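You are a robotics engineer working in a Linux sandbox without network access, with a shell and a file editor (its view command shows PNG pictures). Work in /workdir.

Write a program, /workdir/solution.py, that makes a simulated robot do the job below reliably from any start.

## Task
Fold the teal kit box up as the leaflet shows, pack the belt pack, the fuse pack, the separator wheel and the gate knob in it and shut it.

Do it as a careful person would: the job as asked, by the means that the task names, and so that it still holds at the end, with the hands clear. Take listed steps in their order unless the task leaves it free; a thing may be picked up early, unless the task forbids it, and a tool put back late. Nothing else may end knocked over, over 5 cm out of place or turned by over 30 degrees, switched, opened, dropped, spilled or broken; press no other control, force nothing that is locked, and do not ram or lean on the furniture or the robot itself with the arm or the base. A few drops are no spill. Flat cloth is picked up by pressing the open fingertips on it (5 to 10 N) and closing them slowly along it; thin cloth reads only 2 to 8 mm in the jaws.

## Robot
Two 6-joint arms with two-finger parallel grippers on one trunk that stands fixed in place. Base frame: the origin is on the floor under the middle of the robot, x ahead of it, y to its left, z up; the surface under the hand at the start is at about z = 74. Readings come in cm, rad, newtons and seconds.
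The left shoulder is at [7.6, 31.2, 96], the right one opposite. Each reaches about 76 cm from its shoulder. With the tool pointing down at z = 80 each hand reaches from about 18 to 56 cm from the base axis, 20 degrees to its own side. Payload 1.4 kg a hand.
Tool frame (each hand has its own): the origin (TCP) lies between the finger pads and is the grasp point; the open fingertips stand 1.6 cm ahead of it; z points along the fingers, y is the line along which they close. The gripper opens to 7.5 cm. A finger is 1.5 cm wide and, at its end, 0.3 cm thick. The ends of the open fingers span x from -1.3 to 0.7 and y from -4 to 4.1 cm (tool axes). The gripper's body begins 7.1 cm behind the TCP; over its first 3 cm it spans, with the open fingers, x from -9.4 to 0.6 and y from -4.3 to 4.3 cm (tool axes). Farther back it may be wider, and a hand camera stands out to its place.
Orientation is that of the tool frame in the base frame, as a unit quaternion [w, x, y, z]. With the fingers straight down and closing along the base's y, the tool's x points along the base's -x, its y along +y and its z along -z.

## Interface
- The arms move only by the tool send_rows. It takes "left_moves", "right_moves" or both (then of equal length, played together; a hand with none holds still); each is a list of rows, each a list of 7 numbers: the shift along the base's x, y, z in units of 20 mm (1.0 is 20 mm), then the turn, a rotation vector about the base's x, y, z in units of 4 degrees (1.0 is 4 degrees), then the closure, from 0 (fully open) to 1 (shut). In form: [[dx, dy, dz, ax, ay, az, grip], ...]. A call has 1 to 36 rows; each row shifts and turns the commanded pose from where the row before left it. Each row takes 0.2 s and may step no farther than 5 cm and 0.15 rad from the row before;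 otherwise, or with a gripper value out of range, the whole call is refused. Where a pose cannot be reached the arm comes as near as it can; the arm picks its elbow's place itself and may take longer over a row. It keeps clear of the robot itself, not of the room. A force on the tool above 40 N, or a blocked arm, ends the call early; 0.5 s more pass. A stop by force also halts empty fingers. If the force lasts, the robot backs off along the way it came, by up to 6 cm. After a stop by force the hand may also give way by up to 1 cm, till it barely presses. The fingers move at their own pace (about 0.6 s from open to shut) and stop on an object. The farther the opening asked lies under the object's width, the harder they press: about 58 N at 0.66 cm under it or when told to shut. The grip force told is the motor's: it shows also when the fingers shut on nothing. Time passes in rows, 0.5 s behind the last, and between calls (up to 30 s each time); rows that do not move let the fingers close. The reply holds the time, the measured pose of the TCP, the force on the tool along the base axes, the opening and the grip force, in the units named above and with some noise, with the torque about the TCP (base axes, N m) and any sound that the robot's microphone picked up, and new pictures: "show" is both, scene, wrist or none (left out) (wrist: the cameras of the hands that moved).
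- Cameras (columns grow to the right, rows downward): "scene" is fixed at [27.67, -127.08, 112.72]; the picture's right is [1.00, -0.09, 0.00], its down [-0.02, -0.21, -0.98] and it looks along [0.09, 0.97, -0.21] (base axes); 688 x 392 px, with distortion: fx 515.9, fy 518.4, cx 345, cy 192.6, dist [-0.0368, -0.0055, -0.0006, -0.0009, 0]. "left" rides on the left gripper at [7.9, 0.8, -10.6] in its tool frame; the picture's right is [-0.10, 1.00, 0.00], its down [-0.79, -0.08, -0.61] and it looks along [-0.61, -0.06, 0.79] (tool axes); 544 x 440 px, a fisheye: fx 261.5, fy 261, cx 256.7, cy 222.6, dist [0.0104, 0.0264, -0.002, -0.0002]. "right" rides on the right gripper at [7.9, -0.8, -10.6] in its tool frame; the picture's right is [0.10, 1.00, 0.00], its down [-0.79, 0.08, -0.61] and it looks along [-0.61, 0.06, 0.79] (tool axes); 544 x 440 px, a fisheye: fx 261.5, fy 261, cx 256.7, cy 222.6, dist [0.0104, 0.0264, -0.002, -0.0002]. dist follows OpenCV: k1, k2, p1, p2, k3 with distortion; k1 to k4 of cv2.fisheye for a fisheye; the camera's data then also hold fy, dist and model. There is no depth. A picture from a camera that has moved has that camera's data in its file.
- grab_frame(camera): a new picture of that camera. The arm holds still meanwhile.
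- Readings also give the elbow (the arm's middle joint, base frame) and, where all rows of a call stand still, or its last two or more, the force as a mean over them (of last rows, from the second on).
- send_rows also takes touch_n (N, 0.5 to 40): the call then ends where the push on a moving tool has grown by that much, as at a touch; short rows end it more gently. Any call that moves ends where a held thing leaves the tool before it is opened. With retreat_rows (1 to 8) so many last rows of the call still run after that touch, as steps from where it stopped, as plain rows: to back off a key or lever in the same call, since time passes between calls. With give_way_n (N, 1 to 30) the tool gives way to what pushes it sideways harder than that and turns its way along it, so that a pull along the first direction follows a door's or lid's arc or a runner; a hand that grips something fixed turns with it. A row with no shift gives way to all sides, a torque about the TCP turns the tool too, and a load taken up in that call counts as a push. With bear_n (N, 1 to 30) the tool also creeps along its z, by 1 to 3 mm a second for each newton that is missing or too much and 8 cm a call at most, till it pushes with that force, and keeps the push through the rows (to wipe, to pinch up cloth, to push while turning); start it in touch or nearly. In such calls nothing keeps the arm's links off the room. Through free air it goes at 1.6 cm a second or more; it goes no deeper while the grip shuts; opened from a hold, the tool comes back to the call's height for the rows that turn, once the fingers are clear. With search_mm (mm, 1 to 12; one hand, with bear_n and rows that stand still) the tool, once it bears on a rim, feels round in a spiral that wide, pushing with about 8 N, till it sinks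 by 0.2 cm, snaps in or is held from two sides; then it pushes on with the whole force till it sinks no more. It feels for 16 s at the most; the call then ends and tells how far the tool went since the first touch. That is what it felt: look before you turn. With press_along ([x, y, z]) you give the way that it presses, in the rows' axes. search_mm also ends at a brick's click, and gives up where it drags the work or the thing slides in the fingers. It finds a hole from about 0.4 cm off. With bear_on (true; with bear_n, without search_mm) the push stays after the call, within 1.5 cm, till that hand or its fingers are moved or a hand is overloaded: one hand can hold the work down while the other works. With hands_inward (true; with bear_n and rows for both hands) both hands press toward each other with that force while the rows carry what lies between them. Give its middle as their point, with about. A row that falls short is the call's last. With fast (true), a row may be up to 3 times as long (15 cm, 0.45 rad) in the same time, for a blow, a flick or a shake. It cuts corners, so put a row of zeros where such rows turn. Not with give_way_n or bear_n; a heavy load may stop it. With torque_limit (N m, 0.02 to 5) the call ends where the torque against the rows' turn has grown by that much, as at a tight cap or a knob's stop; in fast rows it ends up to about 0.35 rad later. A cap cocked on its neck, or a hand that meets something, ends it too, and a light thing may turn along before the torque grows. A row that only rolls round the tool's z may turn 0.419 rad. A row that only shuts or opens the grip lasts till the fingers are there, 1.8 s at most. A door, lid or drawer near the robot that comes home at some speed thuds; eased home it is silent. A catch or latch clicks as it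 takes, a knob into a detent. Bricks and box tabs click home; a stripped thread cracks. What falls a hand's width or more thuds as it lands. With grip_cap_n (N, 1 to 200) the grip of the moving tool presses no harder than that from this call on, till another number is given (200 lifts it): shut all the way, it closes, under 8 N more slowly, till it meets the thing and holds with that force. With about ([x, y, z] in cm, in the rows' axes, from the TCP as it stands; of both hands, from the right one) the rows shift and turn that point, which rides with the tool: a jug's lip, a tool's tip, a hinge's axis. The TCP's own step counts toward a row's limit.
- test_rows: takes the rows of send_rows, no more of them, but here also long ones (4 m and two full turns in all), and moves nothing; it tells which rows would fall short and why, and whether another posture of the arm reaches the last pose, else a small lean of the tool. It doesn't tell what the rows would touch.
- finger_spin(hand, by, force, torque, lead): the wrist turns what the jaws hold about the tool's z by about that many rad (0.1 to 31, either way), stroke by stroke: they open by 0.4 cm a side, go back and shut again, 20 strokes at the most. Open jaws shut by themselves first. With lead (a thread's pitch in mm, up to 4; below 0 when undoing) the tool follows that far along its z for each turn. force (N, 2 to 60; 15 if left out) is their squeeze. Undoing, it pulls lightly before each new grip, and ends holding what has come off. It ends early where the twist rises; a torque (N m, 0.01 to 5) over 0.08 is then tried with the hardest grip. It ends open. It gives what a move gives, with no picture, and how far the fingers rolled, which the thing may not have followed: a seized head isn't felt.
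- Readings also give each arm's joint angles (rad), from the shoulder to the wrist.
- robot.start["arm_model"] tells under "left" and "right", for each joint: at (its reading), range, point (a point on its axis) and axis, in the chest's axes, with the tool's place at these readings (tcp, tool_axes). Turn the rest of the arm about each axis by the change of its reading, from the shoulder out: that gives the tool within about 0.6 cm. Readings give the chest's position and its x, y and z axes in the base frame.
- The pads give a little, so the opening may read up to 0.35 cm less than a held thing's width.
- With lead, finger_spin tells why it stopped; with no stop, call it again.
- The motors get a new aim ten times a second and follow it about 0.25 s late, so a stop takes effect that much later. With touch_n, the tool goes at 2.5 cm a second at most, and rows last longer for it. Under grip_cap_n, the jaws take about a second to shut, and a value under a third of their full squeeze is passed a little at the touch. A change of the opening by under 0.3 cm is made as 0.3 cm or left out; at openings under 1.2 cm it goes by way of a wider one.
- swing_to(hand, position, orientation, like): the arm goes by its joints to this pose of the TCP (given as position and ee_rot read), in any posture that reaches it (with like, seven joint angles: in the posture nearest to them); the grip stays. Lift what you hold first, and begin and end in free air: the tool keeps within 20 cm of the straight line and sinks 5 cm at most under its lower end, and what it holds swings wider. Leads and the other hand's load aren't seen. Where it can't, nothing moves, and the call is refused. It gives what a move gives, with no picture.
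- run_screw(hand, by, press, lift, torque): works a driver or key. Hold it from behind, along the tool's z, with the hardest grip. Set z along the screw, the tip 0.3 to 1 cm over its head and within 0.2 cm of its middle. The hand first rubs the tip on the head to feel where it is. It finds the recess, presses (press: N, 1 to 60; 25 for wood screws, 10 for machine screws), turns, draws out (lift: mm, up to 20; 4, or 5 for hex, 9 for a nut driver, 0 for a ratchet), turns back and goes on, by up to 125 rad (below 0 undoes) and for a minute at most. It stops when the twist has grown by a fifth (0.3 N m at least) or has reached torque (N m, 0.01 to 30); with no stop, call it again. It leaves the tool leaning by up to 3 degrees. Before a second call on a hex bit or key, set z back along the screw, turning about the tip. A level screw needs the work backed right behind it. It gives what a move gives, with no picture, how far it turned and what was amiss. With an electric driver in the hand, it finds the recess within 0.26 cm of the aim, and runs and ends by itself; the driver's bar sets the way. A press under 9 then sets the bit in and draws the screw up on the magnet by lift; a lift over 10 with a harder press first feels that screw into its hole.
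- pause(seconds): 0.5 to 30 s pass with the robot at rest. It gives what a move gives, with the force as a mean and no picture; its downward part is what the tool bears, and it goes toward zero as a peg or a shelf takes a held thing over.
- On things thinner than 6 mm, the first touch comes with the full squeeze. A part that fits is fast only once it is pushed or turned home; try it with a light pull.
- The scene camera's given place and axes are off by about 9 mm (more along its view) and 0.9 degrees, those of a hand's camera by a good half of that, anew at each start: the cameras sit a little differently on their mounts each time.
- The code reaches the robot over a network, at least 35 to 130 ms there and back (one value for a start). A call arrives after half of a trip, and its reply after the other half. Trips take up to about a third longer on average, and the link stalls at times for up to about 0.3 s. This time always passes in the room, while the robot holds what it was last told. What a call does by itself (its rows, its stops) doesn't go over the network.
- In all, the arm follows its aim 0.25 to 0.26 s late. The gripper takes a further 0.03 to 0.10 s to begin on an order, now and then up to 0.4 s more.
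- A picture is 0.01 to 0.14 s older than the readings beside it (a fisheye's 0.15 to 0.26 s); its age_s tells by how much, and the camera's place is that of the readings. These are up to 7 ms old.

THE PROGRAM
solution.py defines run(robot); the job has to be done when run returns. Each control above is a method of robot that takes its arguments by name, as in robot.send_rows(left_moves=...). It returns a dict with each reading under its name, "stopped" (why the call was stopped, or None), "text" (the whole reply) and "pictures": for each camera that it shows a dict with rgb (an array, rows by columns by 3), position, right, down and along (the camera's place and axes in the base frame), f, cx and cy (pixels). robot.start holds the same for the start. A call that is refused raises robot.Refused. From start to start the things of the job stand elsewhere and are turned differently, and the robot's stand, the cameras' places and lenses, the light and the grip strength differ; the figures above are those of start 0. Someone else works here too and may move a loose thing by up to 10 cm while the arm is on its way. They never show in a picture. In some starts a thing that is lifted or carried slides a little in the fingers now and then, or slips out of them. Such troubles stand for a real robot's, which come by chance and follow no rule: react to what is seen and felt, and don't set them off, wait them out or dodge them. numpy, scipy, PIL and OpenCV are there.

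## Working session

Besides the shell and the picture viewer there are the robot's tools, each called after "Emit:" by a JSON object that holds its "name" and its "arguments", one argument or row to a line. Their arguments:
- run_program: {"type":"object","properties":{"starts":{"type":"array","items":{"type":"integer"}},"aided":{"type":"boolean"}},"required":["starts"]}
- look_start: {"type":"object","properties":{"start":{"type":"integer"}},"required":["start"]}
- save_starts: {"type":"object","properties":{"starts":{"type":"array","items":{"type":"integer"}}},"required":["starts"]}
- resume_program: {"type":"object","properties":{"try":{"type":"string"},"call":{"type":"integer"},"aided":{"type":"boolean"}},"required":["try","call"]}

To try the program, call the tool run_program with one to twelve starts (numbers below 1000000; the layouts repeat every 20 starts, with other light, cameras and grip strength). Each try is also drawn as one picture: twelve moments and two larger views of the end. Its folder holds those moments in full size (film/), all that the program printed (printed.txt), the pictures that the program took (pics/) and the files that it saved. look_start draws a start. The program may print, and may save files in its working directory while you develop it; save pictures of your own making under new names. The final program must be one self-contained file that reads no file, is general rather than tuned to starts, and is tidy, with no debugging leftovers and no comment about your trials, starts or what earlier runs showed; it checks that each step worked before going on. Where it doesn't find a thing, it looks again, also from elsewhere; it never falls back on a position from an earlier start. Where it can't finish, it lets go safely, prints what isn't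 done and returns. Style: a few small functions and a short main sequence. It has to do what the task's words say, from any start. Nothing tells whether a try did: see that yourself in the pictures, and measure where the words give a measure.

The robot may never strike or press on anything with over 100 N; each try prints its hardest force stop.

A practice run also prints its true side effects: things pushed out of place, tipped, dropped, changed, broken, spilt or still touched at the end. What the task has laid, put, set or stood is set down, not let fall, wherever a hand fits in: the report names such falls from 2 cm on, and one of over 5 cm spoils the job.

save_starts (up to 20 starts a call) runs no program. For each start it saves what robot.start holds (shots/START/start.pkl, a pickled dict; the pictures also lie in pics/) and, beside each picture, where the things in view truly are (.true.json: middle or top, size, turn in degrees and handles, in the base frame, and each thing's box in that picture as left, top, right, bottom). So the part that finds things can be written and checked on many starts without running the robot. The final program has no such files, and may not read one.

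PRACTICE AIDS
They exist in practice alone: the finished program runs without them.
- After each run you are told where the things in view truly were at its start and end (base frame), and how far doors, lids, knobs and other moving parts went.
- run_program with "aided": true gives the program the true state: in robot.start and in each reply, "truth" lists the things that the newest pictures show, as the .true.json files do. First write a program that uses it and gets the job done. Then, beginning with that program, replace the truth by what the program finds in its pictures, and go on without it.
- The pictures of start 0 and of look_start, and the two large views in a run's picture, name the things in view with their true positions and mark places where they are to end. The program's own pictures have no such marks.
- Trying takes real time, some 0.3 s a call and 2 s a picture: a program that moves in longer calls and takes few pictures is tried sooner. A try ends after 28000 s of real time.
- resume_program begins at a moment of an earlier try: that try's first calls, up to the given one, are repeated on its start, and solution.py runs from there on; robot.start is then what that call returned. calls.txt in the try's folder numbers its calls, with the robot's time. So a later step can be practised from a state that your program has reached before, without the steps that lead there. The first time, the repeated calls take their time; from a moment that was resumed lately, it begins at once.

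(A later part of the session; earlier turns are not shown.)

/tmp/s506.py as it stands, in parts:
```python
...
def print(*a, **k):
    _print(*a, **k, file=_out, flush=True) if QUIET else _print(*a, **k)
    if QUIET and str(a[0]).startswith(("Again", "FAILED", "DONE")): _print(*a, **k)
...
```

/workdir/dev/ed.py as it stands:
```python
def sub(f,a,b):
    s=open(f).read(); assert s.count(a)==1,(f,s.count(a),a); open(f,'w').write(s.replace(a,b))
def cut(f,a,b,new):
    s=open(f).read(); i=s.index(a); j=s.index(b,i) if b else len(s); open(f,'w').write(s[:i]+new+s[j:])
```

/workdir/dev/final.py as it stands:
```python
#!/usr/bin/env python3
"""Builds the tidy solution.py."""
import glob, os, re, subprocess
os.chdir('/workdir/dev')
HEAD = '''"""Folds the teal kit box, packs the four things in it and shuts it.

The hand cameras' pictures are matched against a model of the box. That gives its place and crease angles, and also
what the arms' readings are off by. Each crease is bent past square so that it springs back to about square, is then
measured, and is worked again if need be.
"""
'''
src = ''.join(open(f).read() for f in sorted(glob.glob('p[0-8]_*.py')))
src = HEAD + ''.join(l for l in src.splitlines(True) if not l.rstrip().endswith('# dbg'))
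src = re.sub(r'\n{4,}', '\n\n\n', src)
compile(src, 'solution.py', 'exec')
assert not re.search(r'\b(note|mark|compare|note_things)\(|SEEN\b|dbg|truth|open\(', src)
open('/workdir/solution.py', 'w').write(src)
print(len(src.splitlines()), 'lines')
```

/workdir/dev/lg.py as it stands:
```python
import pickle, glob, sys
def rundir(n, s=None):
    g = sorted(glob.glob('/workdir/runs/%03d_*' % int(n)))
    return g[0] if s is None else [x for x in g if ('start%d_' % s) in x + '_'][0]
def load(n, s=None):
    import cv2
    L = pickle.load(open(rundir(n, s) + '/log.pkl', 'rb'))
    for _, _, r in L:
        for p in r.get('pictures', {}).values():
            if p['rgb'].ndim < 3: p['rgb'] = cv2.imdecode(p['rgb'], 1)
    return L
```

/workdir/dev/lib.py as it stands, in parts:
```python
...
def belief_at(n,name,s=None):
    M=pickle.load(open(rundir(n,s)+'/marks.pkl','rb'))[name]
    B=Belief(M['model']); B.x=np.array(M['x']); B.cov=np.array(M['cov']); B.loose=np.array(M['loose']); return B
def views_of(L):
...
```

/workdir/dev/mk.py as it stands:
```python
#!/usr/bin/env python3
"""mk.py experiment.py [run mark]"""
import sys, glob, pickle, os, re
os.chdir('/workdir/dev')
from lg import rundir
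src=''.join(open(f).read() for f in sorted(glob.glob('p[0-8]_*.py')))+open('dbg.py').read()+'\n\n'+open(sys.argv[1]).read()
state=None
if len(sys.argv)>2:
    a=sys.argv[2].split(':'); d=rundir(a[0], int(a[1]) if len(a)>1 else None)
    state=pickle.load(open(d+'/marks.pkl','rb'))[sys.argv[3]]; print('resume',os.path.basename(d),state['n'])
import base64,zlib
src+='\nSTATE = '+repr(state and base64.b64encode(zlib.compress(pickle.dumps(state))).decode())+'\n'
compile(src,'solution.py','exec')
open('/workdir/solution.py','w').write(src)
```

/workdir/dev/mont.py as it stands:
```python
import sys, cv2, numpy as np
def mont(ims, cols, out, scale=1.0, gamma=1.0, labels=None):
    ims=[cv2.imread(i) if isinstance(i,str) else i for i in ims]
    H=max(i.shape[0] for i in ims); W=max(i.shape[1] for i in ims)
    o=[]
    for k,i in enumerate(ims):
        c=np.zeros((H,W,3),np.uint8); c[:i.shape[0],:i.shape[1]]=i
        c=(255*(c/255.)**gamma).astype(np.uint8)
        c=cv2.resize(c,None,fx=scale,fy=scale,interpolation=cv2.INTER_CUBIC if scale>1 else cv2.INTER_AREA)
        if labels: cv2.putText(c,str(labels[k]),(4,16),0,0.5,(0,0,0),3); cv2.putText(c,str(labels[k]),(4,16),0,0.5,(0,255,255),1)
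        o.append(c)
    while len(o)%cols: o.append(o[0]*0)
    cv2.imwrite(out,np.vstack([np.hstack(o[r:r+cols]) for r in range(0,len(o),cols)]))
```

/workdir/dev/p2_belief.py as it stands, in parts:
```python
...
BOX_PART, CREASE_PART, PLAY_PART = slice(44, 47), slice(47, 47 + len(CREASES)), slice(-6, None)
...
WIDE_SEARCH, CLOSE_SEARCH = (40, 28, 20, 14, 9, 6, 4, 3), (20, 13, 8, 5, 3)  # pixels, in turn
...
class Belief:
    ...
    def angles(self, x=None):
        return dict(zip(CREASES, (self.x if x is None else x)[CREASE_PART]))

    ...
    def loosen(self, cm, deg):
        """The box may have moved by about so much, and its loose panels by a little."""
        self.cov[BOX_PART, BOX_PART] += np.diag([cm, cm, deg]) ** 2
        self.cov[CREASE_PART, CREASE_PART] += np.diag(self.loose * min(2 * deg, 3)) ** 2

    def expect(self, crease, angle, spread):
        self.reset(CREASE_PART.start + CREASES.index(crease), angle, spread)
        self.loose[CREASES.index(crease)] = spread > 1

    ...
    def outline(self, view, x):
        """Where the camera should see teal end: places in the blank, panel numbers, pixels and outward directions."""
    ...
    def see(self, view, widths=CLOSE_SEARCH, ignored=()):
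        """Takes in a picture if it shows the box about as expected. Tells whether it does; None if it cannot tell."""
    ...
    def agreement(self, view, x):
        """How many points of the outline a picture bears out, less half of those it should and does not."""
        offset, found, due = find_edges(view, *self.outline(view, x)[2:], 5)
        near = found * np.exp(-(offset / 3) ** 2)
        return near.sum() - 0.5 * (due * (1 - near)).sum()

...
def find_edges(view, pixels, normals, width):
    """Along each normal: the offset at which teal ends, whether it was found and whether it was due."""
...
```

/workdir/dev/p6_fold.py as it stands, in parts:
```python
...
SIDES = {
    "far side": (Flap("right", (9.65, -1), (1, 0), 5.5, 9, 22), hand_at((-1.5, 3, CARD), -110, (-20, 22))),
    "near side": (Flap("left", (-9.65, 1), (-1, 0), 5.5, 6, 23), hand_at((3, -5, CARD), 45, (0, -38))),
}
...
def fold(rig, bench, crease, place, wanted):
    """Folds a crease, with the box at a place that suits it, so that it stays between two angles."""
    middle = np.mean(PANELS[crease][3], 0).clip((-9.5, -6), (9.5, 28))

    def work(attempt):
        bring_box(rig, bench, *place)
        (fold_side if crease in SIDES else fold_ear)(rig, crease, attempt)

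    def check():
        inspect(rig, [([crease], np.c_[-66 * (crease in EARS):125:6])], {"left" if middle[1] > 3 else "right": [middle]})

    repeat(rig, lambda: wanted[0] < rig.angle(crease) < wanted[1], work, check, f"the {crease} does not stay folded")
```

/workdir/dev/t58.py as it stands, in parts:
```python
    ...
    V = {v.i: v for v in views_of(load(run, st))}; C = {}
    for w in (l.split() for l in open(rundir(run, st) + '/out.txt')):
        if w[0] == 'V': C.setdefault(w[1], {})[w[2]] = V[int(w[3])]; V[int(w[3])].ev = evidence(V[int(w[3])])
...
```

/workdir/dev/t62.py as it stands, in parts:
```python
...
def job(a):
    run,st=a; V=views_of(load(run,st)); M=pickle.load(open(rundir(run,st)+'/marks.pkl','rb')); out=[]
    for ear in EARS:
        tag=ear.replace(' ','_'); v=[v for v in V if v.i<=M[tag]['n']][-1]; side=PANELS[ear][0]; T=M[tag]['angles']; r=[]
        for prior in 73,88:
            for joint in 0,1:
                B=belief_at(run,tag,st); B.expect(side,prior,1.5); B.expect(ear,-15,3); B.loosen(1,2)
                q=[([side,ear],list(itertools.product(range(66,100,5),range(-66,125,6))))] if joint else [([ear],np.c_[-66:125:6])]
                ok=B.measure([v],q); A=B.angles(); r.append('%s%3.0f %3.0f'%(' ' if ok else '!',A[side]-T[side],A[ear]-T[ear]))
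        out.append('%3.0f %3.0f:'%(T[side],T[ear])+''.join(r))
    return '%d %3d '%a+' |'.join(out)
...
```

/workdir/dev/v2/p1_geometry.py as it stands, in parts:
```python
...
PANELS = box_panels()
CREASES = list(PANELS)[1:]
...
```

Emit:
{"name": "resume_program", "arguments": {
  "try": "088_start132",
  "call": 248,
  "aided": true
}}

```text
start 132: the program ran to its end; ended at 704 s after 222 calls; force stops 0; side effects: none; picture: runs/092_start132/film.png
truly, at the start (base frame, cm): teal kit box middle [45.2, -8.7, 74.1], turned -13.0 degrees; belt pack middle [60.1, 34.1, 74.9], turned 98.0 degrees; teal kit box inside top [45.2, -8.5, 74.3], turned -13.0 degrees; fuse pack middle [40.5, 32.1, 74.8], turned 124.0 degrees; separator wheel middle [51.0, -43.0, 74.9], turned -112.0 degrees; gate knob middle [56.8, -30.3, 75.0], turned -96.0 degrees; teal kit box left back ear middle [35.6, 4.6, 74.1], turned to 0.0 degrees (shut 90.0, open 0.0); teal kit box left lid wing middle [39.2, 15.0, 74.1], turned to 0.0 degrees (shut 90.0, open 0.0); teal kit box left side middle [33.1, -5.8, 74.1], turned to 0.0 degrees (shut 90.0, open 0.0); teal kit box back wall middle [47.7, 1.9, 74.1], turned to -0.0 degrees (shut 90.0, open 0.0); teal kit box lid middle [50.1, 12.1, 74.1], turned to 0.0 degrees (shut 90.0, open 0.0); teal kit box left front ear middle [30.7, -16.3, 74.1], turned to -0.0 degrees (shut 90.0, open 0.0); teal kit box lid flap middle [52.4, 21.7, 74.1], turned to 0.0 degrees (shut 90.0, open 0.0); teal kit box right back ear middle [59.7, -1.1, 74.1], turned to 0.0 degrees (shut 90.0, open 0.0); teal kit box front wall middle [42.7, -19.3, 74.1], turned to -0.0 degrees (shut 90.0, open 0.0); teal kit box right lid wing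 middle [61.2, 9.8, 74.1], turned to 0.0 degrees (shut 90.0, open 0.0)
truly, at the end (base frame, cm): teal kit box middle [37.4, -8.2, 74.2], turned 0.0 degrees; belt pack middle [51.5, 38.2, 74.9], turned 103.0 degrees; teal kit box inside top [37.4, -8.1, 74.3], turned 0.0 degrees; fuse pack middle [40.5, 36.2, 74.8], turned 131.0 degrees; separator wheel middle [51.0, -43.0, 74.9], turned -112.0 degrees; gate knob middle [47.4, -37.3, 75.0], turned -104.0 degrees; teal kit box inner wall middle [37.4, -25.3, 74.2], turned to 0.2 degrees (shut 90.0, open 0.0); teal kit box wall top middle [37.4, -22.2, 74.2], turned to -0.2 degrees (shut 90.0, open 0.0); teal kit box lid flap middle [37.3, 23.0, 74.2], turned to 0.2 degrees (shut 90.0, open 0.0); teal kit box front wall middle [37.4, -19.2, 74.2], turned to 0.0 degrees (shut 90.0, open 0.0); teal kit box left front ear middle [30.1, -16.1, 77.4], turned to 88.5 degrees (shut 90.0, open 0.0); teal kit box right front ear middle [44.5, -16.1, 77.3], turned to 87.9 degrees (shut 90.0, open 0.0); teal kit box lid middle [37.3, 13.1, 74.1], turned to 0.0 degrees (shut 90.0, open 0.0); teal kit box left lid wing middle [26.0, 13.4, 74.2], turned to 0.3 degrees (shut 90.0, open 0.0); teal kit box right lid wing middle [48.6, 13.5, 74.2], turned to 0.3 degrees (shut 90.0, open 0.0); teal kit box left side middle [27.2, -8.2, 76.9], turned to 78.4 degrees (shut 90.0, open 0.0)
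truly, parts that move: teal kit box left back ear turns from 90 (shut) to 0 (open) degrees: 0 at the start, -27.9 to 172 on the way, 88.5 at the end; teal kit box left lid wing turns from 90 (shut) to 0 (open) degrees: 0 at the start, 0 to 0.3 on the way, 0.3 at the end; teal kit box left side turns from 90 (shut) to 0 (open) degrees: 0 at the start, 0 to 146.7 on the way, 78.4 at the end; teal kit box back wall turns from 90 (shut) to 0 (open) degrees: -0 at the start, -0.1 to 0.2 on the way, -0 at the end; teal kit box lid turns from 90 (shut) to 0 (open) degrees: 0 at the start, -0.2 to 0.1 on the way, 0 at the end; teal kit box left front ear turns from 90 (shut) to 0 (open) degrees: -0 at the start, -27.9 to 172 on the way, 88.5 at the end; teal kit box lid flap turns from 90 (shut) to 0 (open) degrees: 0 at the start, 0 to 0.3 on the way, 0.2 at the end; teal kit box right back ear turns from 90 (shut) to 0 (open) degrees: 0 at the start, -49.5 to 172 on the way, 88.3 at the end
DONE
```

```bash
cd /workdir/dev; ./final.py; cat > t63.py <<'EOF'
from lib import *
from multiprocessing import Pool
import sys
V = {v.i: v for v in views_of(load(92))}; C = {}; CASES=[]
for w in (l.split() for l in open(rundir(92) + '/out.txt')):
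    if w[0] == 'V': C.setdefault(w[1], {})[w[2]] = V[int(w[3])]
    if w[0] == 'T': CASES.append((w[1], w[2].replace('_',' '), float(w[3]), float(w[4])))
A=np.arange(-66,125,6)
def job(names):
    out=[]
    for tag,ear,ts,te in CASES:
        r=[]
        for prior in 72,90:
            B=belief_at(92,tag); side=PANELS[ear][0]; B.expect(side,prior,1.5); B.expect(ear,-15,3); B.loosen(1,2)
            vs=[C[tag][n] for n in names.split('+')]
            for v in vs: B.see(v,WIDE_SEARCH,[ear])
            x=B.x.copy(); i=CREASE_PART.start+CREASES.index(ear); sc=[]
            for a in A: x[i]=a; sc.append(sum(B.agreement(v,x) for v in vs))
            sc=np.array(sc); good=(A>72)&(A<112); near=abs(A-te)<8
            r.append('%3.0f %3.0f'%(B.angles()[side]-ts, sc[near].max()-sc[good!=(te>72)].max()))
        out.append(' '.join(r))
    return '%-6s'%names+' |'.join(out)
print(CASES)
with Pool(2) as P:
    for l in P.imap(job,'r0 r1 r2 r3 l0 l1 l2 l3 r0+l0 r1+l1 r3+l1 r3+l3 r0+l3'.split()): print(l)
EOF
OMP_NUM_THREADS=1 OPENBLAS_NUM_THREADS=1 python3 t63.py
```

```text
1626 lines
[('a', 'near front ear', 87.5, 17.7), ('b', 'near front ear', 78.4, 88.9), ('c0', 'far back ear', 89.3, -24.7), ('d0', 'far back ear', 80.4, 88.4), ('c1', 'far front ear', 80.4, -24.7), ('d1', 'far front ear', 82.2, 87.9)]
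r0    -13  -8  -0  21 |  0   7  -0   7 | -0  32   0  32 | -0  17   0  17 | -0  34   0  35 | -0  18   0  16
r1    -14   5  -0  21 | -0  13   0  13 | -0  34   0  34 |  0  15   1  14 | -0  36   0  37 | -0  26   0  25
r2     -0  27   0  28 | -0  19   0  18 | -0  35   0  35 |  0  13   1  15 | -0  23   0  24 | -0  25   0  24
r3     -1  24  -0  25 | -0  28   0  29 | -0  27   0  27 |  0  12   1  11 | -0  40   0  41 | -0  25   0  25
l0     -1   9  -1   8 | -1   2  -1   1 |  0  46   1  46 |  0  30   1  30 |  0  26   1  28 |  0   5   0   4
l1     -0   5  -0   5 |  0   9   1  10 |  0  44   0  46 |  1  32   1  34 |  0  31   1  32 |  0   6   1   6
l2     -0  22  -0  22 | -0  17   0  15 |  0  45   0  45 |  1  23   1  24 |  0  39   1  38 |  0  11   1  11
l3      0   2   1   2 |  0   1   1   1 |  0  45   0  45 |  0  24   1  25 |  0  25   1  26 | -0  10   0   9
r0+l0 -13  -0  -0  29 | -0  -1  -0  -0 |  0  68   0  68 |  0  48   1  49 | -0  63   0  64 | -0  19   0  18
r1+l1  -0  25  -0  23 |  0  28   0  28 |  0  80   0  78 |  0  49   1  50 | -0  64   0  65 | -0  32   0  33
r3+l1  -0  27  -0  27 |  0  34   0  35 |  0  67   0  68 |  0  48   1  49 |  0  77   0  78 |  0  28   0  29
r3+l3  -0  23   0  22 |  0  22   0  22 |  0  70   0  70 |  0  42   1  43 |  0  73   0  73 | -0  28   0  28
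r0+l3 -13  -2  -0  20 |  0   6   0   6 |  0  71   0  71 |  0  46   0  47 | -0  65   0  66 | -0  24   0  24
```

```bash
cd /workdir/dev; python3 - <<'EOF'
from ed import *
sub('p6_fold.py', '''    middle = np.mean(PANELS[crease][3], 0).clip((-9.5, -6), (9.5, 28))
''', '''    s, e = np.sign(np.mean(PANELS[crease][3], 0).round())
    spot = (9.5 * s, 0) if crease in SIDES else (2 + 3 * s, 13 * e)  # neither ear nor side is seen edge on from there
''')
sub('p6_fold.py', '{"left" if middle[1] > 3 else "right": [middle]})', '{"left" if e > 0 else "right": [spot]})')
EOF
./dry.py 3 12 -fail 2>&1 | grep -i "inspect\|FAILED\|calls\|Again" | grep -v inspect_lid | cut -c1-250 | head; ./mk.py all.py
```

```text
  calls 472
  calls 482
```

Emit:
{"name": "run_program", "arguments": {
  "starts": [132,136,127,131],
  "aided": true
}}

```text
start 132: the program ran to its end; ended at 1391 s after 733 calls; force stops 0; side effects: none; picture: runs/093_start132/film.png
truly, at the start (base frame, cm): teal kit box middle [45.2, -8.7, 74.1], turned -13.0 degrees; belt pack middle [60.1, 34.1, 74.9], turned 98.0 degrees; teal kit box inside top [45.2, -8.5, 74.3], turned -13.0 degrees; fuse pack middle [40.5, 32.1, 74.8], turned 124.0 degrees; separator wheel middle [51.0, -43.0, 74.9], turned -112.0 degrees; gate knob middle [56.8, -30.3, 75.0], turned -96.0 degrees; teal kit box left back ear middle [35.6, 4.6, 74.1], turned to 0.0 degrees (shut 90.0, open 0.0); teal kit box left lid wing middle [39.2, 15.0, 74.1], turned to 0.0 degrees (shut 90.0, open 0.0); teal kit box left side middle [33.1, -5.8, 74.1], turned to 0.0 degrees (shut 90.0, open 0.0); teal kit box back wall middle [47.7, 1.9, 74.1], turned to -0.0 degrees (shut 90.0, open 0.0); teal kit box lid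 middle [50.1, 12.1, 74.1], turned to 0.0 degrees (shut 90.0, open 0.0); teal kit box left front ear middle [30.7, -16.3, 74.1], turned to -0.0 degrees (shut 90.0, open 0.0); teal kit box lid flap middle [52.4, 21.7, 74.1], turned to 0.0 degrees (shut 90.0, open 0.0); teal kit box right back ear middle [59.7, -1.1, 74.1], turned to 0.0 degrees (shut 90.0, open 0.0); teal kit box front wall middle [42.7, -19.3, 74.1], turned to -0.0 degrees (shut 90.0, open 0.0); teal kit box right lid wing middle [61.2, 9.8, 74.1], turned to 0.0 degrees (shut 90.0, open 0.0)
truly, at the end (base frame, cm): teal kit box wall top middle [38.7, -10.7, 79.7], turned to 86.5 degrees (shut 90.0, open 0.0); teal kit box front wall middle [38.7, -11.0, 76.9], turned to 89.5 degrees (shut 90.0, open 0.0); teal kit box inner wall middle [38.7, -10.3, 77.0], turned to 92.8 degrees (shut 90.0, open 0.0); teal kit box back wall middle [38.3, 5.4, 76.9], turned to 88.0 degrees (shut 90.0, open 0.0); teal kit box left back ear middle [31.6, 4.8, 76.9], turned to 89.9 degrees (shut 90.0, open 0.0); teal kit box lid middle [38.5, -2.2, 79.5], turned to 93.3 degrees (shut 90.0, open 0.0); teal kit box left side middle [28.8, -3.1, 76.9], turned to 89.5 degrees (shut 90.0, open 0.0); teal kit box left lid wing middle [29.4, -2.7, 77.3], turned to 92.8 degrees (shut 90.0, open 0.0); teal kit box right side middle [48.2, -2.6, 76.9], turned to 89.5 degrees (shut 90.0, open 0.0)
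truly, parts that move: teal kit box left back ear turns from 90 (shut) to 0 (open) degrees: 0 at the start, -30.1 to 172 on the way, 89.9 at the end; teal kit box left lid wing turns from 90 (shut) to 0 (open) degrees: 0 at the start, 0 to 157.1 on the way, 92.8 at the end; teal kit box left side turns from 90 (shut) to 0 (open) degrees: 0 at the start, 0 to 147.4 on the way, 89.5 at the end; teal kit box back wall turns from 90 (shut) to 0 (open) degrees: -0 at the start, -0.1 to 90.5 on the way, 88 at the end; teal kit box lid turns from 90 (shut) to 0 (open) degrees: 0 at the start, -0.2 to 93.3 on the way, 93.3 at the end; teal kit box left front ear turns from 90 (shut) to 0 (open) degrees: -0 at the start, -30.2 to 172 on the way, 89.6 at the end; teal kit box lid flap turns from 90 (shut) to 0 (open) degrees: 0 at the start, -54 to 108.6 on the way, 86.6 at the end; teal kit box right back ear turns from 90 (shut) to 0 (open) degrees: 0 at the start, -28.2 to 172 on the way, 89.9 at the end
Again: the gate knob is not where it was.
DONE

start 136: the program ran to its end; ended at 1353 s after 697 calls; force stops 0; side effects: none; picture: runs/093_start136/film.png
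truly, at the start (base frame, cm): teal kit box middle [41.7, -8.7, 74.1], turned -18.0 degrees; belt pack middle [38.4, 37.9, 74.9], turned 15.0 degrees; teal kit box inside top [41.8, -8.5, 74.3], turned -18.0 degrees; fuse pack middle [57.1, 29.4, 74.8], turned -69.0 degrees; separator wheel middle [40.5, -38.4, 74.9], turned -151.0 degrees; gate knob middle [58.2, -43.9, 75.0], turned 20.0 degrees; teal kit box left front ear middle [26.6, -15.1, 74.1], turned to -0.0 degrees (shut 90.0, open 0.0); teal kit box wall top middle [37.4, -22.0, 74.1], turned to -0.0 degrees (shut 90.0, open 0.0); teal kit box front wall middle [38.4, -19.1, 74.1], turned to -0.0 degrees (shut 90.0, open 0.0); teal kit box inner wall middle [36.5, -24.9, 74.1], turned to -0.0 degrees (shut 90.0, open 0.0); teal kit box left side middle [29.9, -4.8, 74.1], turned to 0.0 degrees (shut 90.0, open 0.0); teal kit box right front ear middle [50.2, -22.7, 74.1], turned to -0.0 degrees (shut 90.0, open 0.0); teal kit box left back ear middle [33.3, 5.4, 74.1], turned to 0.0 degrees (shut 90.0, open 0.0); teal kit box right side middle [53.6, -12.5, 74.1], turned to 0.0 degrees (shut 90.0, open 0.0); teal kit box back wall middle [45.1, 1.7, 74.1], turned to -0.0 degrees (shut 90.0, open 0.0); teal kit box left lid wing middle [37.6, 15.4, 74.1], turned to 0.0 degrees (shut 90.0, open 0.0)
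truly, at the end (base frame, cm): teal kit box wall top middle [38.4, -11.2, 79.7], turned to 85.7 degrees (shut 90.0, open 0.0); teal kit box front wall middle [38.4, -11.6, 76.9], turned to 89.5 degrees (shut 90.0, open 0.0); teal kit box inner wall middle [38.4, -10.9, 77.0], turned to 93.6 degrees (shut 90.0, open 0.0); teal kit box lid flap middle [38.3, -10.4, 77.5], turned to 87.9 degrees (shut 90.0, open 0.0); teal kit box back wall middle [37.7, 4.9, 76.9], turned to 87.7 degrees (shut 90.0, open 0.0); teal kit box lid middle [38.0, -2.7, 79.7], turned to 91.8 degrees (shut 90.0, open 0.0); teal kit box left back ear middle [31.0, 4.2, 76.9], turned to 89.6 degrees (shut 90.0, open 0.0); teal kit box left lid wing middle [29.0, -3.4, 77.6], turned to 92.9 degrees (shut 90.0, open 0.0); teal kit box left side middle [28.4, -3.8, 76.9], turned to 89.2 degrees (shut 90.0, open 0.0); teal kit box right side middle [47.7, -3.0, 76.9], turned to 89.2 degrees (shut 90.0, open 0.0)
truly, parts that move: teal kit box left front ear turns from 90 (shut) to 0 (open) degrees: -0 at the start, -27.4 to 172 on the way, 89.6 at the end; teal kit box wall top turns from 90 (shut) to 0 (open) degrees: -0 at the start, -0.4 to 97.3 on the way, 85.7 at the end; teal kit box front wall turns from 90 (shut) to 0 (open) degrees: -0 at the start, -0.1 to 90.5 on the way, 89.5 at the end; teal kit box inner wall turns from 90 (shut) to 0 (open) degrees: -0 at the start, -0 to 108.8 on the way, 93.6 at the end; teal kit box left side turns from 90 (shut) to 0 (open) degrees: 0 at the start, 0 to 146.2 on the way, 89.2 at the end; teal kit box right front ear turns from 90 (shut) to 0 (open) degrees: -0 at the start, -43.9 to 172 on the way, 90 at the end; teal kit box left back ear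 turns from 90 (shut) to 0 (open) degrees: 0 at the start, -27.4 to 172 on the way, 89.6 at the end; teal kit box right side turns from 90 (shut) to 0 (open) degrees: 0 at the start, 0 to 150.7 on the way, 89.2 at the end
DONE

start 127: the program ran to its end; ended at 1375 s after 725 calls; force stops 0; side effects: none; picture: runs/093_start127/film.png
truly, at the start (base frame, cm): teal kit box middle [33.8, -2.8, 74.1], turned 13.0 degrees; belt pack middle [61.7, 39.8, 74.9], turned -46.0 degrees; teal kit box inside top [33.7, -2.6, 74.3], turned 13.0 degrees; fuse pack middle [41.7, 32.3, 74.8], turned -117.0 degrees; separator wheel middle [29.7, -37.4, 74.9], turned 55.0 degrees; gate knob middle [45.6, -39.8, 75.0], turned 88.0 degrees; teal kit box inner wall middle [37.6, -19.4, 74.1], turned to -0.0 degrees (shut 90.0, open 0.0); teal kit box wall top middle [36.9, -16.4, 74.1], turned to -0.0 degrees (shut 90.0, open 0.0); teal kit box right lid wing middle [39.9, 20.9, 74.1], turned to 0.0 degrees (shut 90.0, open 0.0); teal kit box front wall middle [36.2, -13.4, 74.1], turned to -0.0 degrees (shut 90.0, open 0.0); teal kit box lid middle [29.0, 18.0, 74.1], turned to 0.0 degrees (shut 90.0, open 0.0); teal kit box right back ear middle [43.4, 10.5, 74.1], turned to 0.0 degrees (shut 90.0, open 0.0); teal kit box back wall middle [31.3, 7.9, 74.1], turned to -0.0 degrees (shut 90.0, open 0.0); teal kit box left front ear middle [24.1, -16.0, 74.1], turned to -0.0 degrees (shut 90.0, open 0.0); teal kit box lid flap middle [26.7, 27.7, 74.1], turned to 0.0 degrees (shut 90.0, open 0.0); teal kit box right front ear middle [48.3, -10.5, 74.1], turned to -0.0 degrees (shut 90.0, open 0.0)
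truly, at the end (base frame, cm): teal kit box wall top middle [38.6, -11.4, 79.7], turned to 87.8 degrees (shut 90.0, open 0.0); teal kit box front wall middle [38.6, -11.7, 76.9], turned to 89.5 degrees (shut 90.0, open 0.0); teal kit box inner wall middle [38.6, -11.0, 77.0], turned to 91.4 degrees (shut 90.0, open 0.0); teal kit box back wall middle [38.3, 4.7, 76.9], turned to 87.8 degrees (shut 90.0, open 0.0); teal kit box left back ear middle [31.6, 4.2, 76.9], turned to 89.6 degrees (shut 90.0, open 0.0); teal kit box lid middle [38.5, -2.8, 79.6], turned to 92.8 degrees (shut 90.0, open 0.0); teal kit box left side middle [28.8, -3.7, 76.9], turned to 89.4 degrees (shut 90.0, open 0.0); teal kit box left lid wing middle [29.4, -3.3, 77.4], turned to 93.5 degrees (shut 90.0, open 0.0); teal kit box right side middle [48.1, -3.4, 76.9], turned to 89.5 degrees (shut 90.0, open 0.0)
truly, parts that move: teal kit box inner wall turns from 90 (shut) to 0 (open) degrees: -0 at the start, -0 to 110.3 on the way, 91.4 at the end; teal kit box wall top turns from 90 (shut) to 0 (open) degrees: -0 at the start, -0.4 to 97.1 on the way, 87.8 at the end; teal kit box right lid wing turns from 90 (shut) to 0 (open) degrees: 0 at the start, 0 to 159.9 on the way, 95.1 at the end; teal kit box front wall turns from 90 (shut) to 0 (open) degrees: -0 at the start, -0.1 to 90.5 on the way, 89.5 at the end; teal kit box lid turns from 90 (shut) to 0 (open) degrees: 0 at the start, -0.3 to 92.8 on the way, 92.8 at the end; teal kit box right back ear turns from 90 (shut) to 0 (open) degrees: 0 at the start, -39.8 to 172 on the way, 89.4 at the end; teal kit box back wall turns from 90 (shut) to 0 (open) degrees: -0 at the start, -0.1 to 90.5 on the way, 87.8 at the end; teal kit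 box left front ear turns from 90 (shut) to 0 (open) degrees: -0 at the start, -26.5 to 171.5 on the way, 89.6 at the end
DONE

start 131: the program ran to its end; ended at 1441 s after 752 calls; force stops 0; side effects: none; picture: runs/093_start131/film.png
truly, at the start (base frame, cm): teal kit box middle [35.7, -9.2, 74.1], turned 33.0 degrees; belt pack middle [51.6, 26.7, 74.9], turned -54.0 degrees; teal kit box inside top [35.6, -9.1, 74.3], turned 33.0 degrees; fuse pack middle [41.0, 25.2, 74.8], turned -150.0 degrees; separator wheel middle [51.6, -45.4, 74.9], turned -73.0 degrees; gate knob middle [26.5, -46.7, 75.0], turned 159.0 degrees; teal kit box back wall middle [29.7, -0.1, 74.1], turned to -0.0 degrees (shut 90.0, open 0.0); teal kit box left front ear middle [31.2, -25.0, 74.1], turned to -0.0 degrees (shut 90.0, open 0.0); teal kit box lid middle [24.0, 8.6, 74.1], turned to -0.0 degrees (shut 90.0, open 0.0); teal kit box front wall middle [41.7, -18.4, 74.1], turned to -0.0 degrees (shut 90.0, open 0.0); teal kit box wall top middle [43.4, -21.0, 74.1], turned to -0.0 degrees (shut 90.0, open 0.0); teal kit box inner wall middle [45.1, -23.5, 74.1], turned to -0.0 degrees (shut 90.0, open 0.0); teal kit box left back ear middle [19.4, -7.1, 74.1], turned to 0.0 degrees (shut 90.0, open 0.0); teal kit box left side middle [25.3, -16.1, 74.1], turned to 0.0 degrees (shut 90.0, open 0.0); teal kit box left lid wing middle [14.3, 2.7, 74.1], turned to 0.0 degrees (shut 90.0, open 0.0); teal kit box right back ear middle [40.2, 6.6, 74.1], turned to 0.0 degrees (shut 90.0, open 0.0)
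truly, at the end (base frame, cm): teal kit box wall top middle [39.7, -11.4, 79.7], turned to 87.2 degrees (shut 90.0, open 0.0); teal kit box front wall middle [39.7, -11.7, 76.9], turned to 89.5 degrees (shut 90.0, open 0.0); teal kit box inner wall middle [39.7, -11.0, 77.0], turned to 92.0 degrees (shut 90.0, open 0.0); teal kit box lid middle [39.4, -2.8, 79.6], turned to 92.8 degrees (shut 90.0, open 0.0); teal kit box back wall middle [39.1, 4.7, 76.9], turned to 87.8 degrees (shut 90.0, open 0.0); teal kit box left side middle [29.7, -3.9, 76.9], turned to 89.4 degrees (shut 90.0, open 0.0); teal kit box left back ear middle [32.4, 4.1, 76.9], turned to 89.6 degrees (shut 90.0, open 0.0); teal kit box left lid wing middle [30.3, -3.5, 77.4], turned to 93.0 degrees (shut 90.0, open 0.0); teal kit box right side middle [49.0, -3.2, 76.9], turned to 91.1 degrees (shut 90.0, open 0.0); leaflet middle [75.9, -8.7, 87.3], turned -106.0 degrees
truly, parts that move: teal kit box back wall turns from 90 (shut) to 0 (open) degrees: -0 at the start, -0.1 to 90.5 on the way, 87.8 at the end; teal kit box left front ear turns from 90 (shut) to 0 (open) degrees: -0 at the start, -26.4 to 172 on the way, 89.6 at the end; teal kit box lid turns from 90 (shut) to 0 (open) degrees: -0 at the start, -0.2 to 92.8 on the way, 92.8 at the end; teal kit box front wall turns from 90 (shut) to 0 (open) degrees: -0 at the start, -0.1 to 90.5 on the way, 89.5 at the end; teal kit box wall top turns from 90 (shut) to 0 (open) degrees: -0 at the start, -0.4 to 97.4 on the way, 87.2 at the end; teal kit box inner wall turns from 90 (shut) to 0 (open) degrees: -0 at the start, -0 to 109.2 on the way, 92 at the end; teal kit box left back ear turns from 90 (shut) to 0 (open) degrees: 0 at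 the start, -26.3 to 171.8 on the way, 89.6 at the end; teal kit box left side turns from 90 (shut) to 0 (open) degrees: 0 at the start, 0 to 145.8 on the way, 89.4 at the end
DONE
```

```bash
cd /workdir/dev; ./final.py; cd ../runs; for d in 093_*; do echo == $d; grep -E "seen" $d/out.txt | sed -E 's/ t [0-9]+ box \([^)]*\) true \([^)]*\)//; s/ri [0-9/]+ //; s/in [0-9/]+ //; s/ +seen +//' | cut -c1-130; done
```

```text
1627 lines
== 093_start127
131| fasi 89/89 fafrea -19/-20 fabaea -19/-19 | 139/137 91/99 188/198
197| nesi 86/86 nefrea -12/-12 nebaea -12/-11 | 124/121 199/221 283/301
217| nebaea 88/88 | 355/352 296/293 341/338
237| nesi 81/81 nefrea 88/88 | 250/222 256/265 294/304
276| fasi 76/76 fabaea 91/91 | 158/146 211/209 262/263
295| fafrea 89/89 | 99/113 128/133 179/183
362| fr 90/89 nesi 89/89 nefrea 90/84 fasi 90/90 fafrea 90/84 | 229/240 163/194 267/282
382| nefrea 90/84 fafrea 90/84 | 205/224 178/174 237/260
451| ba -0/38 li 18/17 fl -9/-9 | 276/276 346/322 393/393
497| ba 42/42 li 14/13 fl -19/-19 fawi 95/95 | 154/243 357/344 278/362
532| ba 38/38 fl -3/-3 newi 94/95 | 158/239 420/419 329/413
576| ba 38/18 fl 56/56 | 291/278 388/377 481/475
597| ba 90/43 li 18/18 | 276/265 382/375 532/528
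723| ba 88/89 li 93/91 fl 87/90 | 251/256 260/247 300/309
== 093_start131
153| fasi 93/93 fafrea -33/-33 fabaea -33/-33 | 132/129 93/100 185/194
222| nesi 86/86 nefrea -12/-12 nebaea -12/-11 | 125/118 192/211 379/288
243| nebaea 89/88 | 348/321 279/277 324/322
263| nesi 77/77 nefrea 89/89 | 268/225 269/281 307/315
301| fasi 81/82 fabaea 90/89 | 207/148 205/202 249/248
320| fasi 78/78 fafrea 90/90 | 108/117 138/144 185/185
393| fr 90/90 nesi 89/89 nefrea 90/83 fasi 91/92 fafrea 90/82 | 235/250 185/201 240/236
413| nefrea 90/82 fafrea 90/81 | 194/215 203/199 256/256
479| ba -0/39 li 17/17 fl -8/-8 fabaea 90/90 | 271/238 388/323 393/353
524| fl -18/-19 nebaea 89/86 fasi 91/94 fawi 95/95 | 164/260 372/352 275/374
559| newi 94/95 nebaea 89/86 fasi 91/94 | 184/263 431/421 326/438
603| ba 9/19 fl 54/54 fabaea 90/89 | 280/252 441/376 477/445
625| ba 90/42 | 265/233 433/370 524/493
750| ba 88/89 li 93/96 fl 87/90 | 246/232 304/263 295/291
== 093_start132
128| fasi 87/88 fafrea -13/-14 fabaea -13/-13 | 129/126 98/106 192/204
194| nesi 88/87 nefrea -14/-14 nebaea -14/-14 fabaea -13/-16 | 119/118 199/228 389/399
215| nesi 82/82 nebaea 89/88 | 356/326 294/304 337/352
235| nefrea 89/89 | 282/277 284/300 325/342
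273| fasi 71/72 fabaea 89/88 | 143/135 196/193 249/251
294| fafrea 89/89 | 111/119 148/155 199/201
358| fr 90/90 nesi 89/89 nefrea 90/84 fasi 89/89 fafrea 90/84 | 240/266 209/234 288/301
379| nefrea 90/83 fafrea 90/83 | 182/188 228/225 286/284
442| ba -0/39 li 18/17 fl -10/-10 | 239/200 368/345 354/305
488| ba 41/41 li 15/14 fl -20/-21 fawi 95/94 | 164/252 377/371 276/369
524| newi 94/95 | 176/258 439/419 333/378
568| ba 10/19 fl 54/54 nebaea 88/88 fasi 89/90 | 239/218 405/377 439/379
589| ba 90/43 li 19/19 | 243/187 414/398 508/441
660| | 240/205 422/403 508/452
731| ba 88/89 li 93/91 fl 87/90 | 246/203 278/235 295/251
== 093_start136
115| fasi 90/90 fafrea -22/-22 fabaea -22/-22 | 139/137 95/104 194/203
177| nesi 86/86 nefrea -12/-12 nebaea -12/-12 | 127/121 189/210 377/283
197| nesi 82/82 nebaea 89/89 | 379/305 284/289 328/334
217| nefrea 89/89 | 268/182 265/284 302/325
253| fasi 78/78 fabaea 89/89 | 139/146 209/207 260/258
273| fafrea 90/90 | 84/102 138/142 185/183
336| fr 90/90 nesi 89/89 nefrea 90/83 fasi 89/89 fafrea 90/83 | 234/246 189/204 246/239
355| nefrea 90/83 fafrea 90/82 | 196/198 195/190 242/241
422| ba -0/39 li 18/17 fl -10/-10 | 275/232 388/313 386/341
467| fl -20/-21 fawi 95/94 | 160/238 367/351 275/360
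502| newi 94/94 | 166/249 436/433 331/423
546| ba 39/19 fl 54/54 | 274/232 428/346 469/425
568| ba 90/43 | 273/202 430/374 533/468
695| ba 88/89 li 92/91 fl 88/90 | 247/198 297/200 295/249
```

```bash
cd /workdir/dev; cat > t64.py <<'EOF'
from lib import *
ims=[]
for st,tag in (127,'far_wing'),(136,'near_wing'):
    V=views_of(load(93,st)); B=belief_at(93,tag,st); n=pickle.load(open(rundir(93,st)+'/marks.pkl','rb'))[tag]['n']
    for v in [v for v in V if v.i<=n][-2:]:
        im=cv2.resize(v.picture['rgb'][...,::-1],None,fx=2,fy=2,interpolation=cv2.INTER_CUBIC)
        _,_,px,nr=B.outline(v,B.x); off,found,due=find_edges(v,px,nr,3)
        for p,o,f,d in zip(px,off,found,due): cv2.circle(im,tuple(np.int32(p*2+.5)),2,(0,255,0) if f and abs(o)<1.2 else (0,0,255) if d else (255,0,0),-1)
        ims.append(im[:480,100:1000])
cv2.imwrite('/tmp/a.png',np.vstack([np.hstack(ims[:2]),np.hstack(ims[2:])]))
EOF
python3 t64.py
```

```text
(no output)
```

View /tmp/a.png

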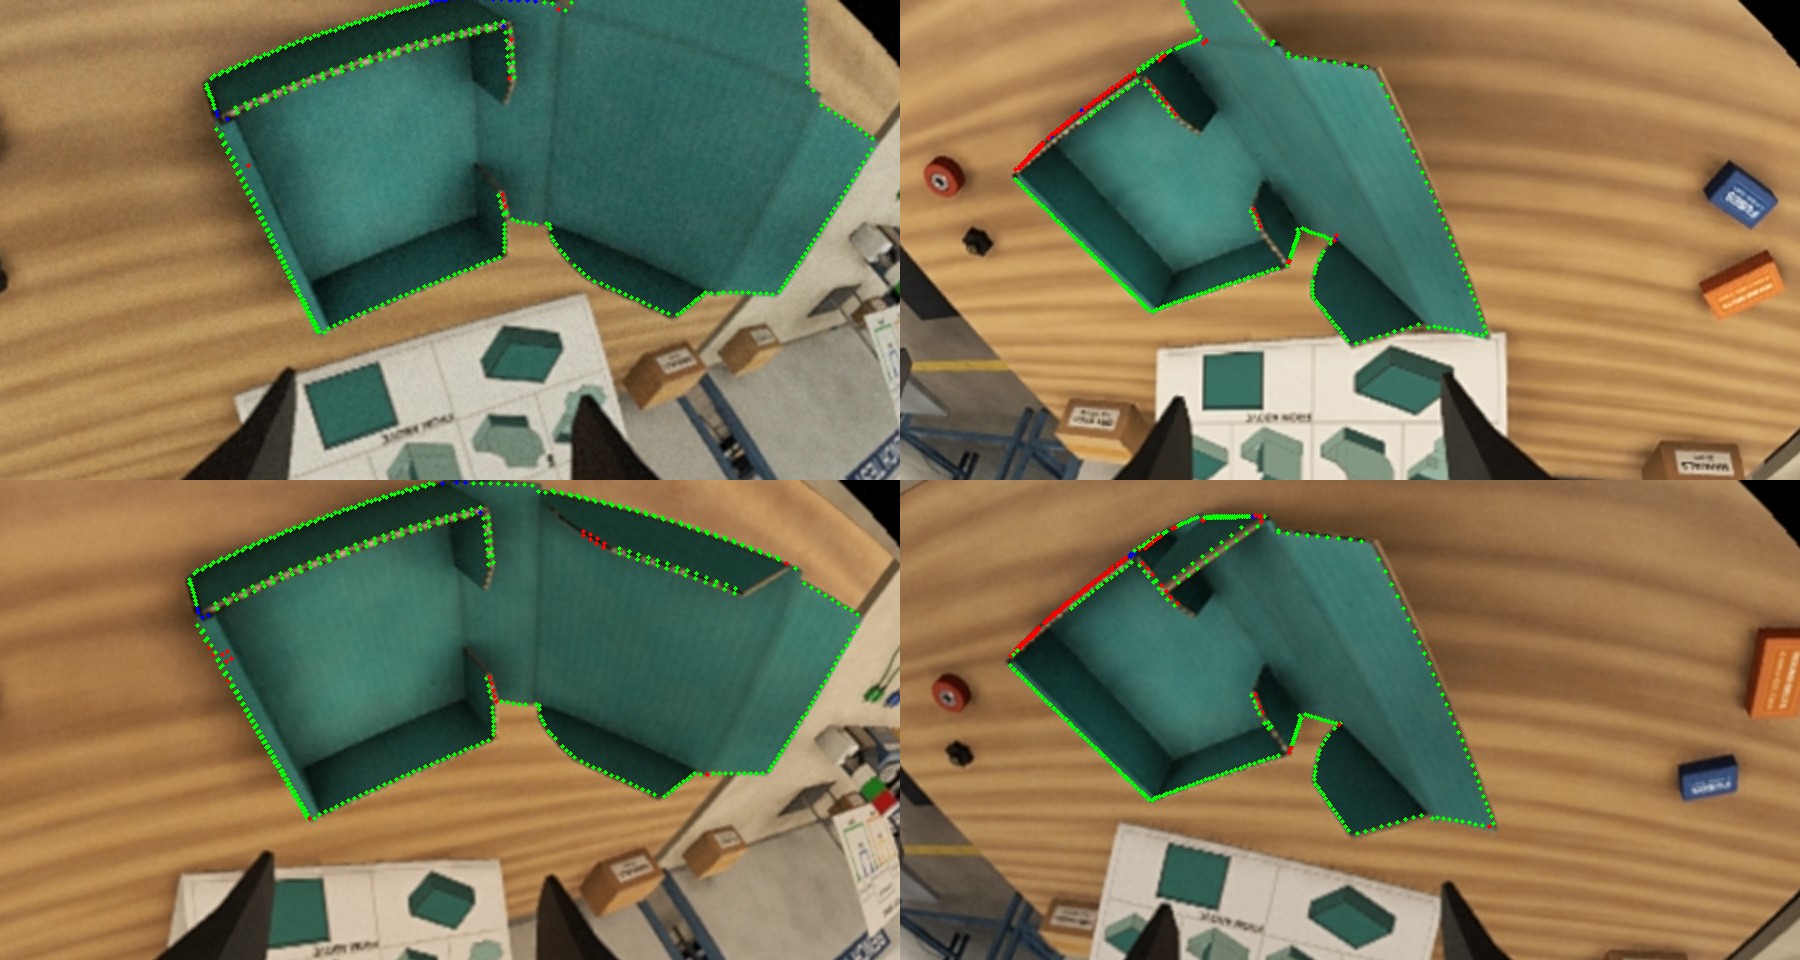

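```bash
cd /workdir/dev; cp ../solution.py /tmp/sol_before.py; ./final.py; cmp ../solution.py /tmp/sol_before.py && echo same; mkdir -p v3; cp ../solution.py p*.py v3/; wc -l ../solution.py; python -c "import ast;ast.parse(open('/workdir/solution.py').read());print('ok')"
```

```text
1627 lines
same
1627 ../solution.py
ok
```

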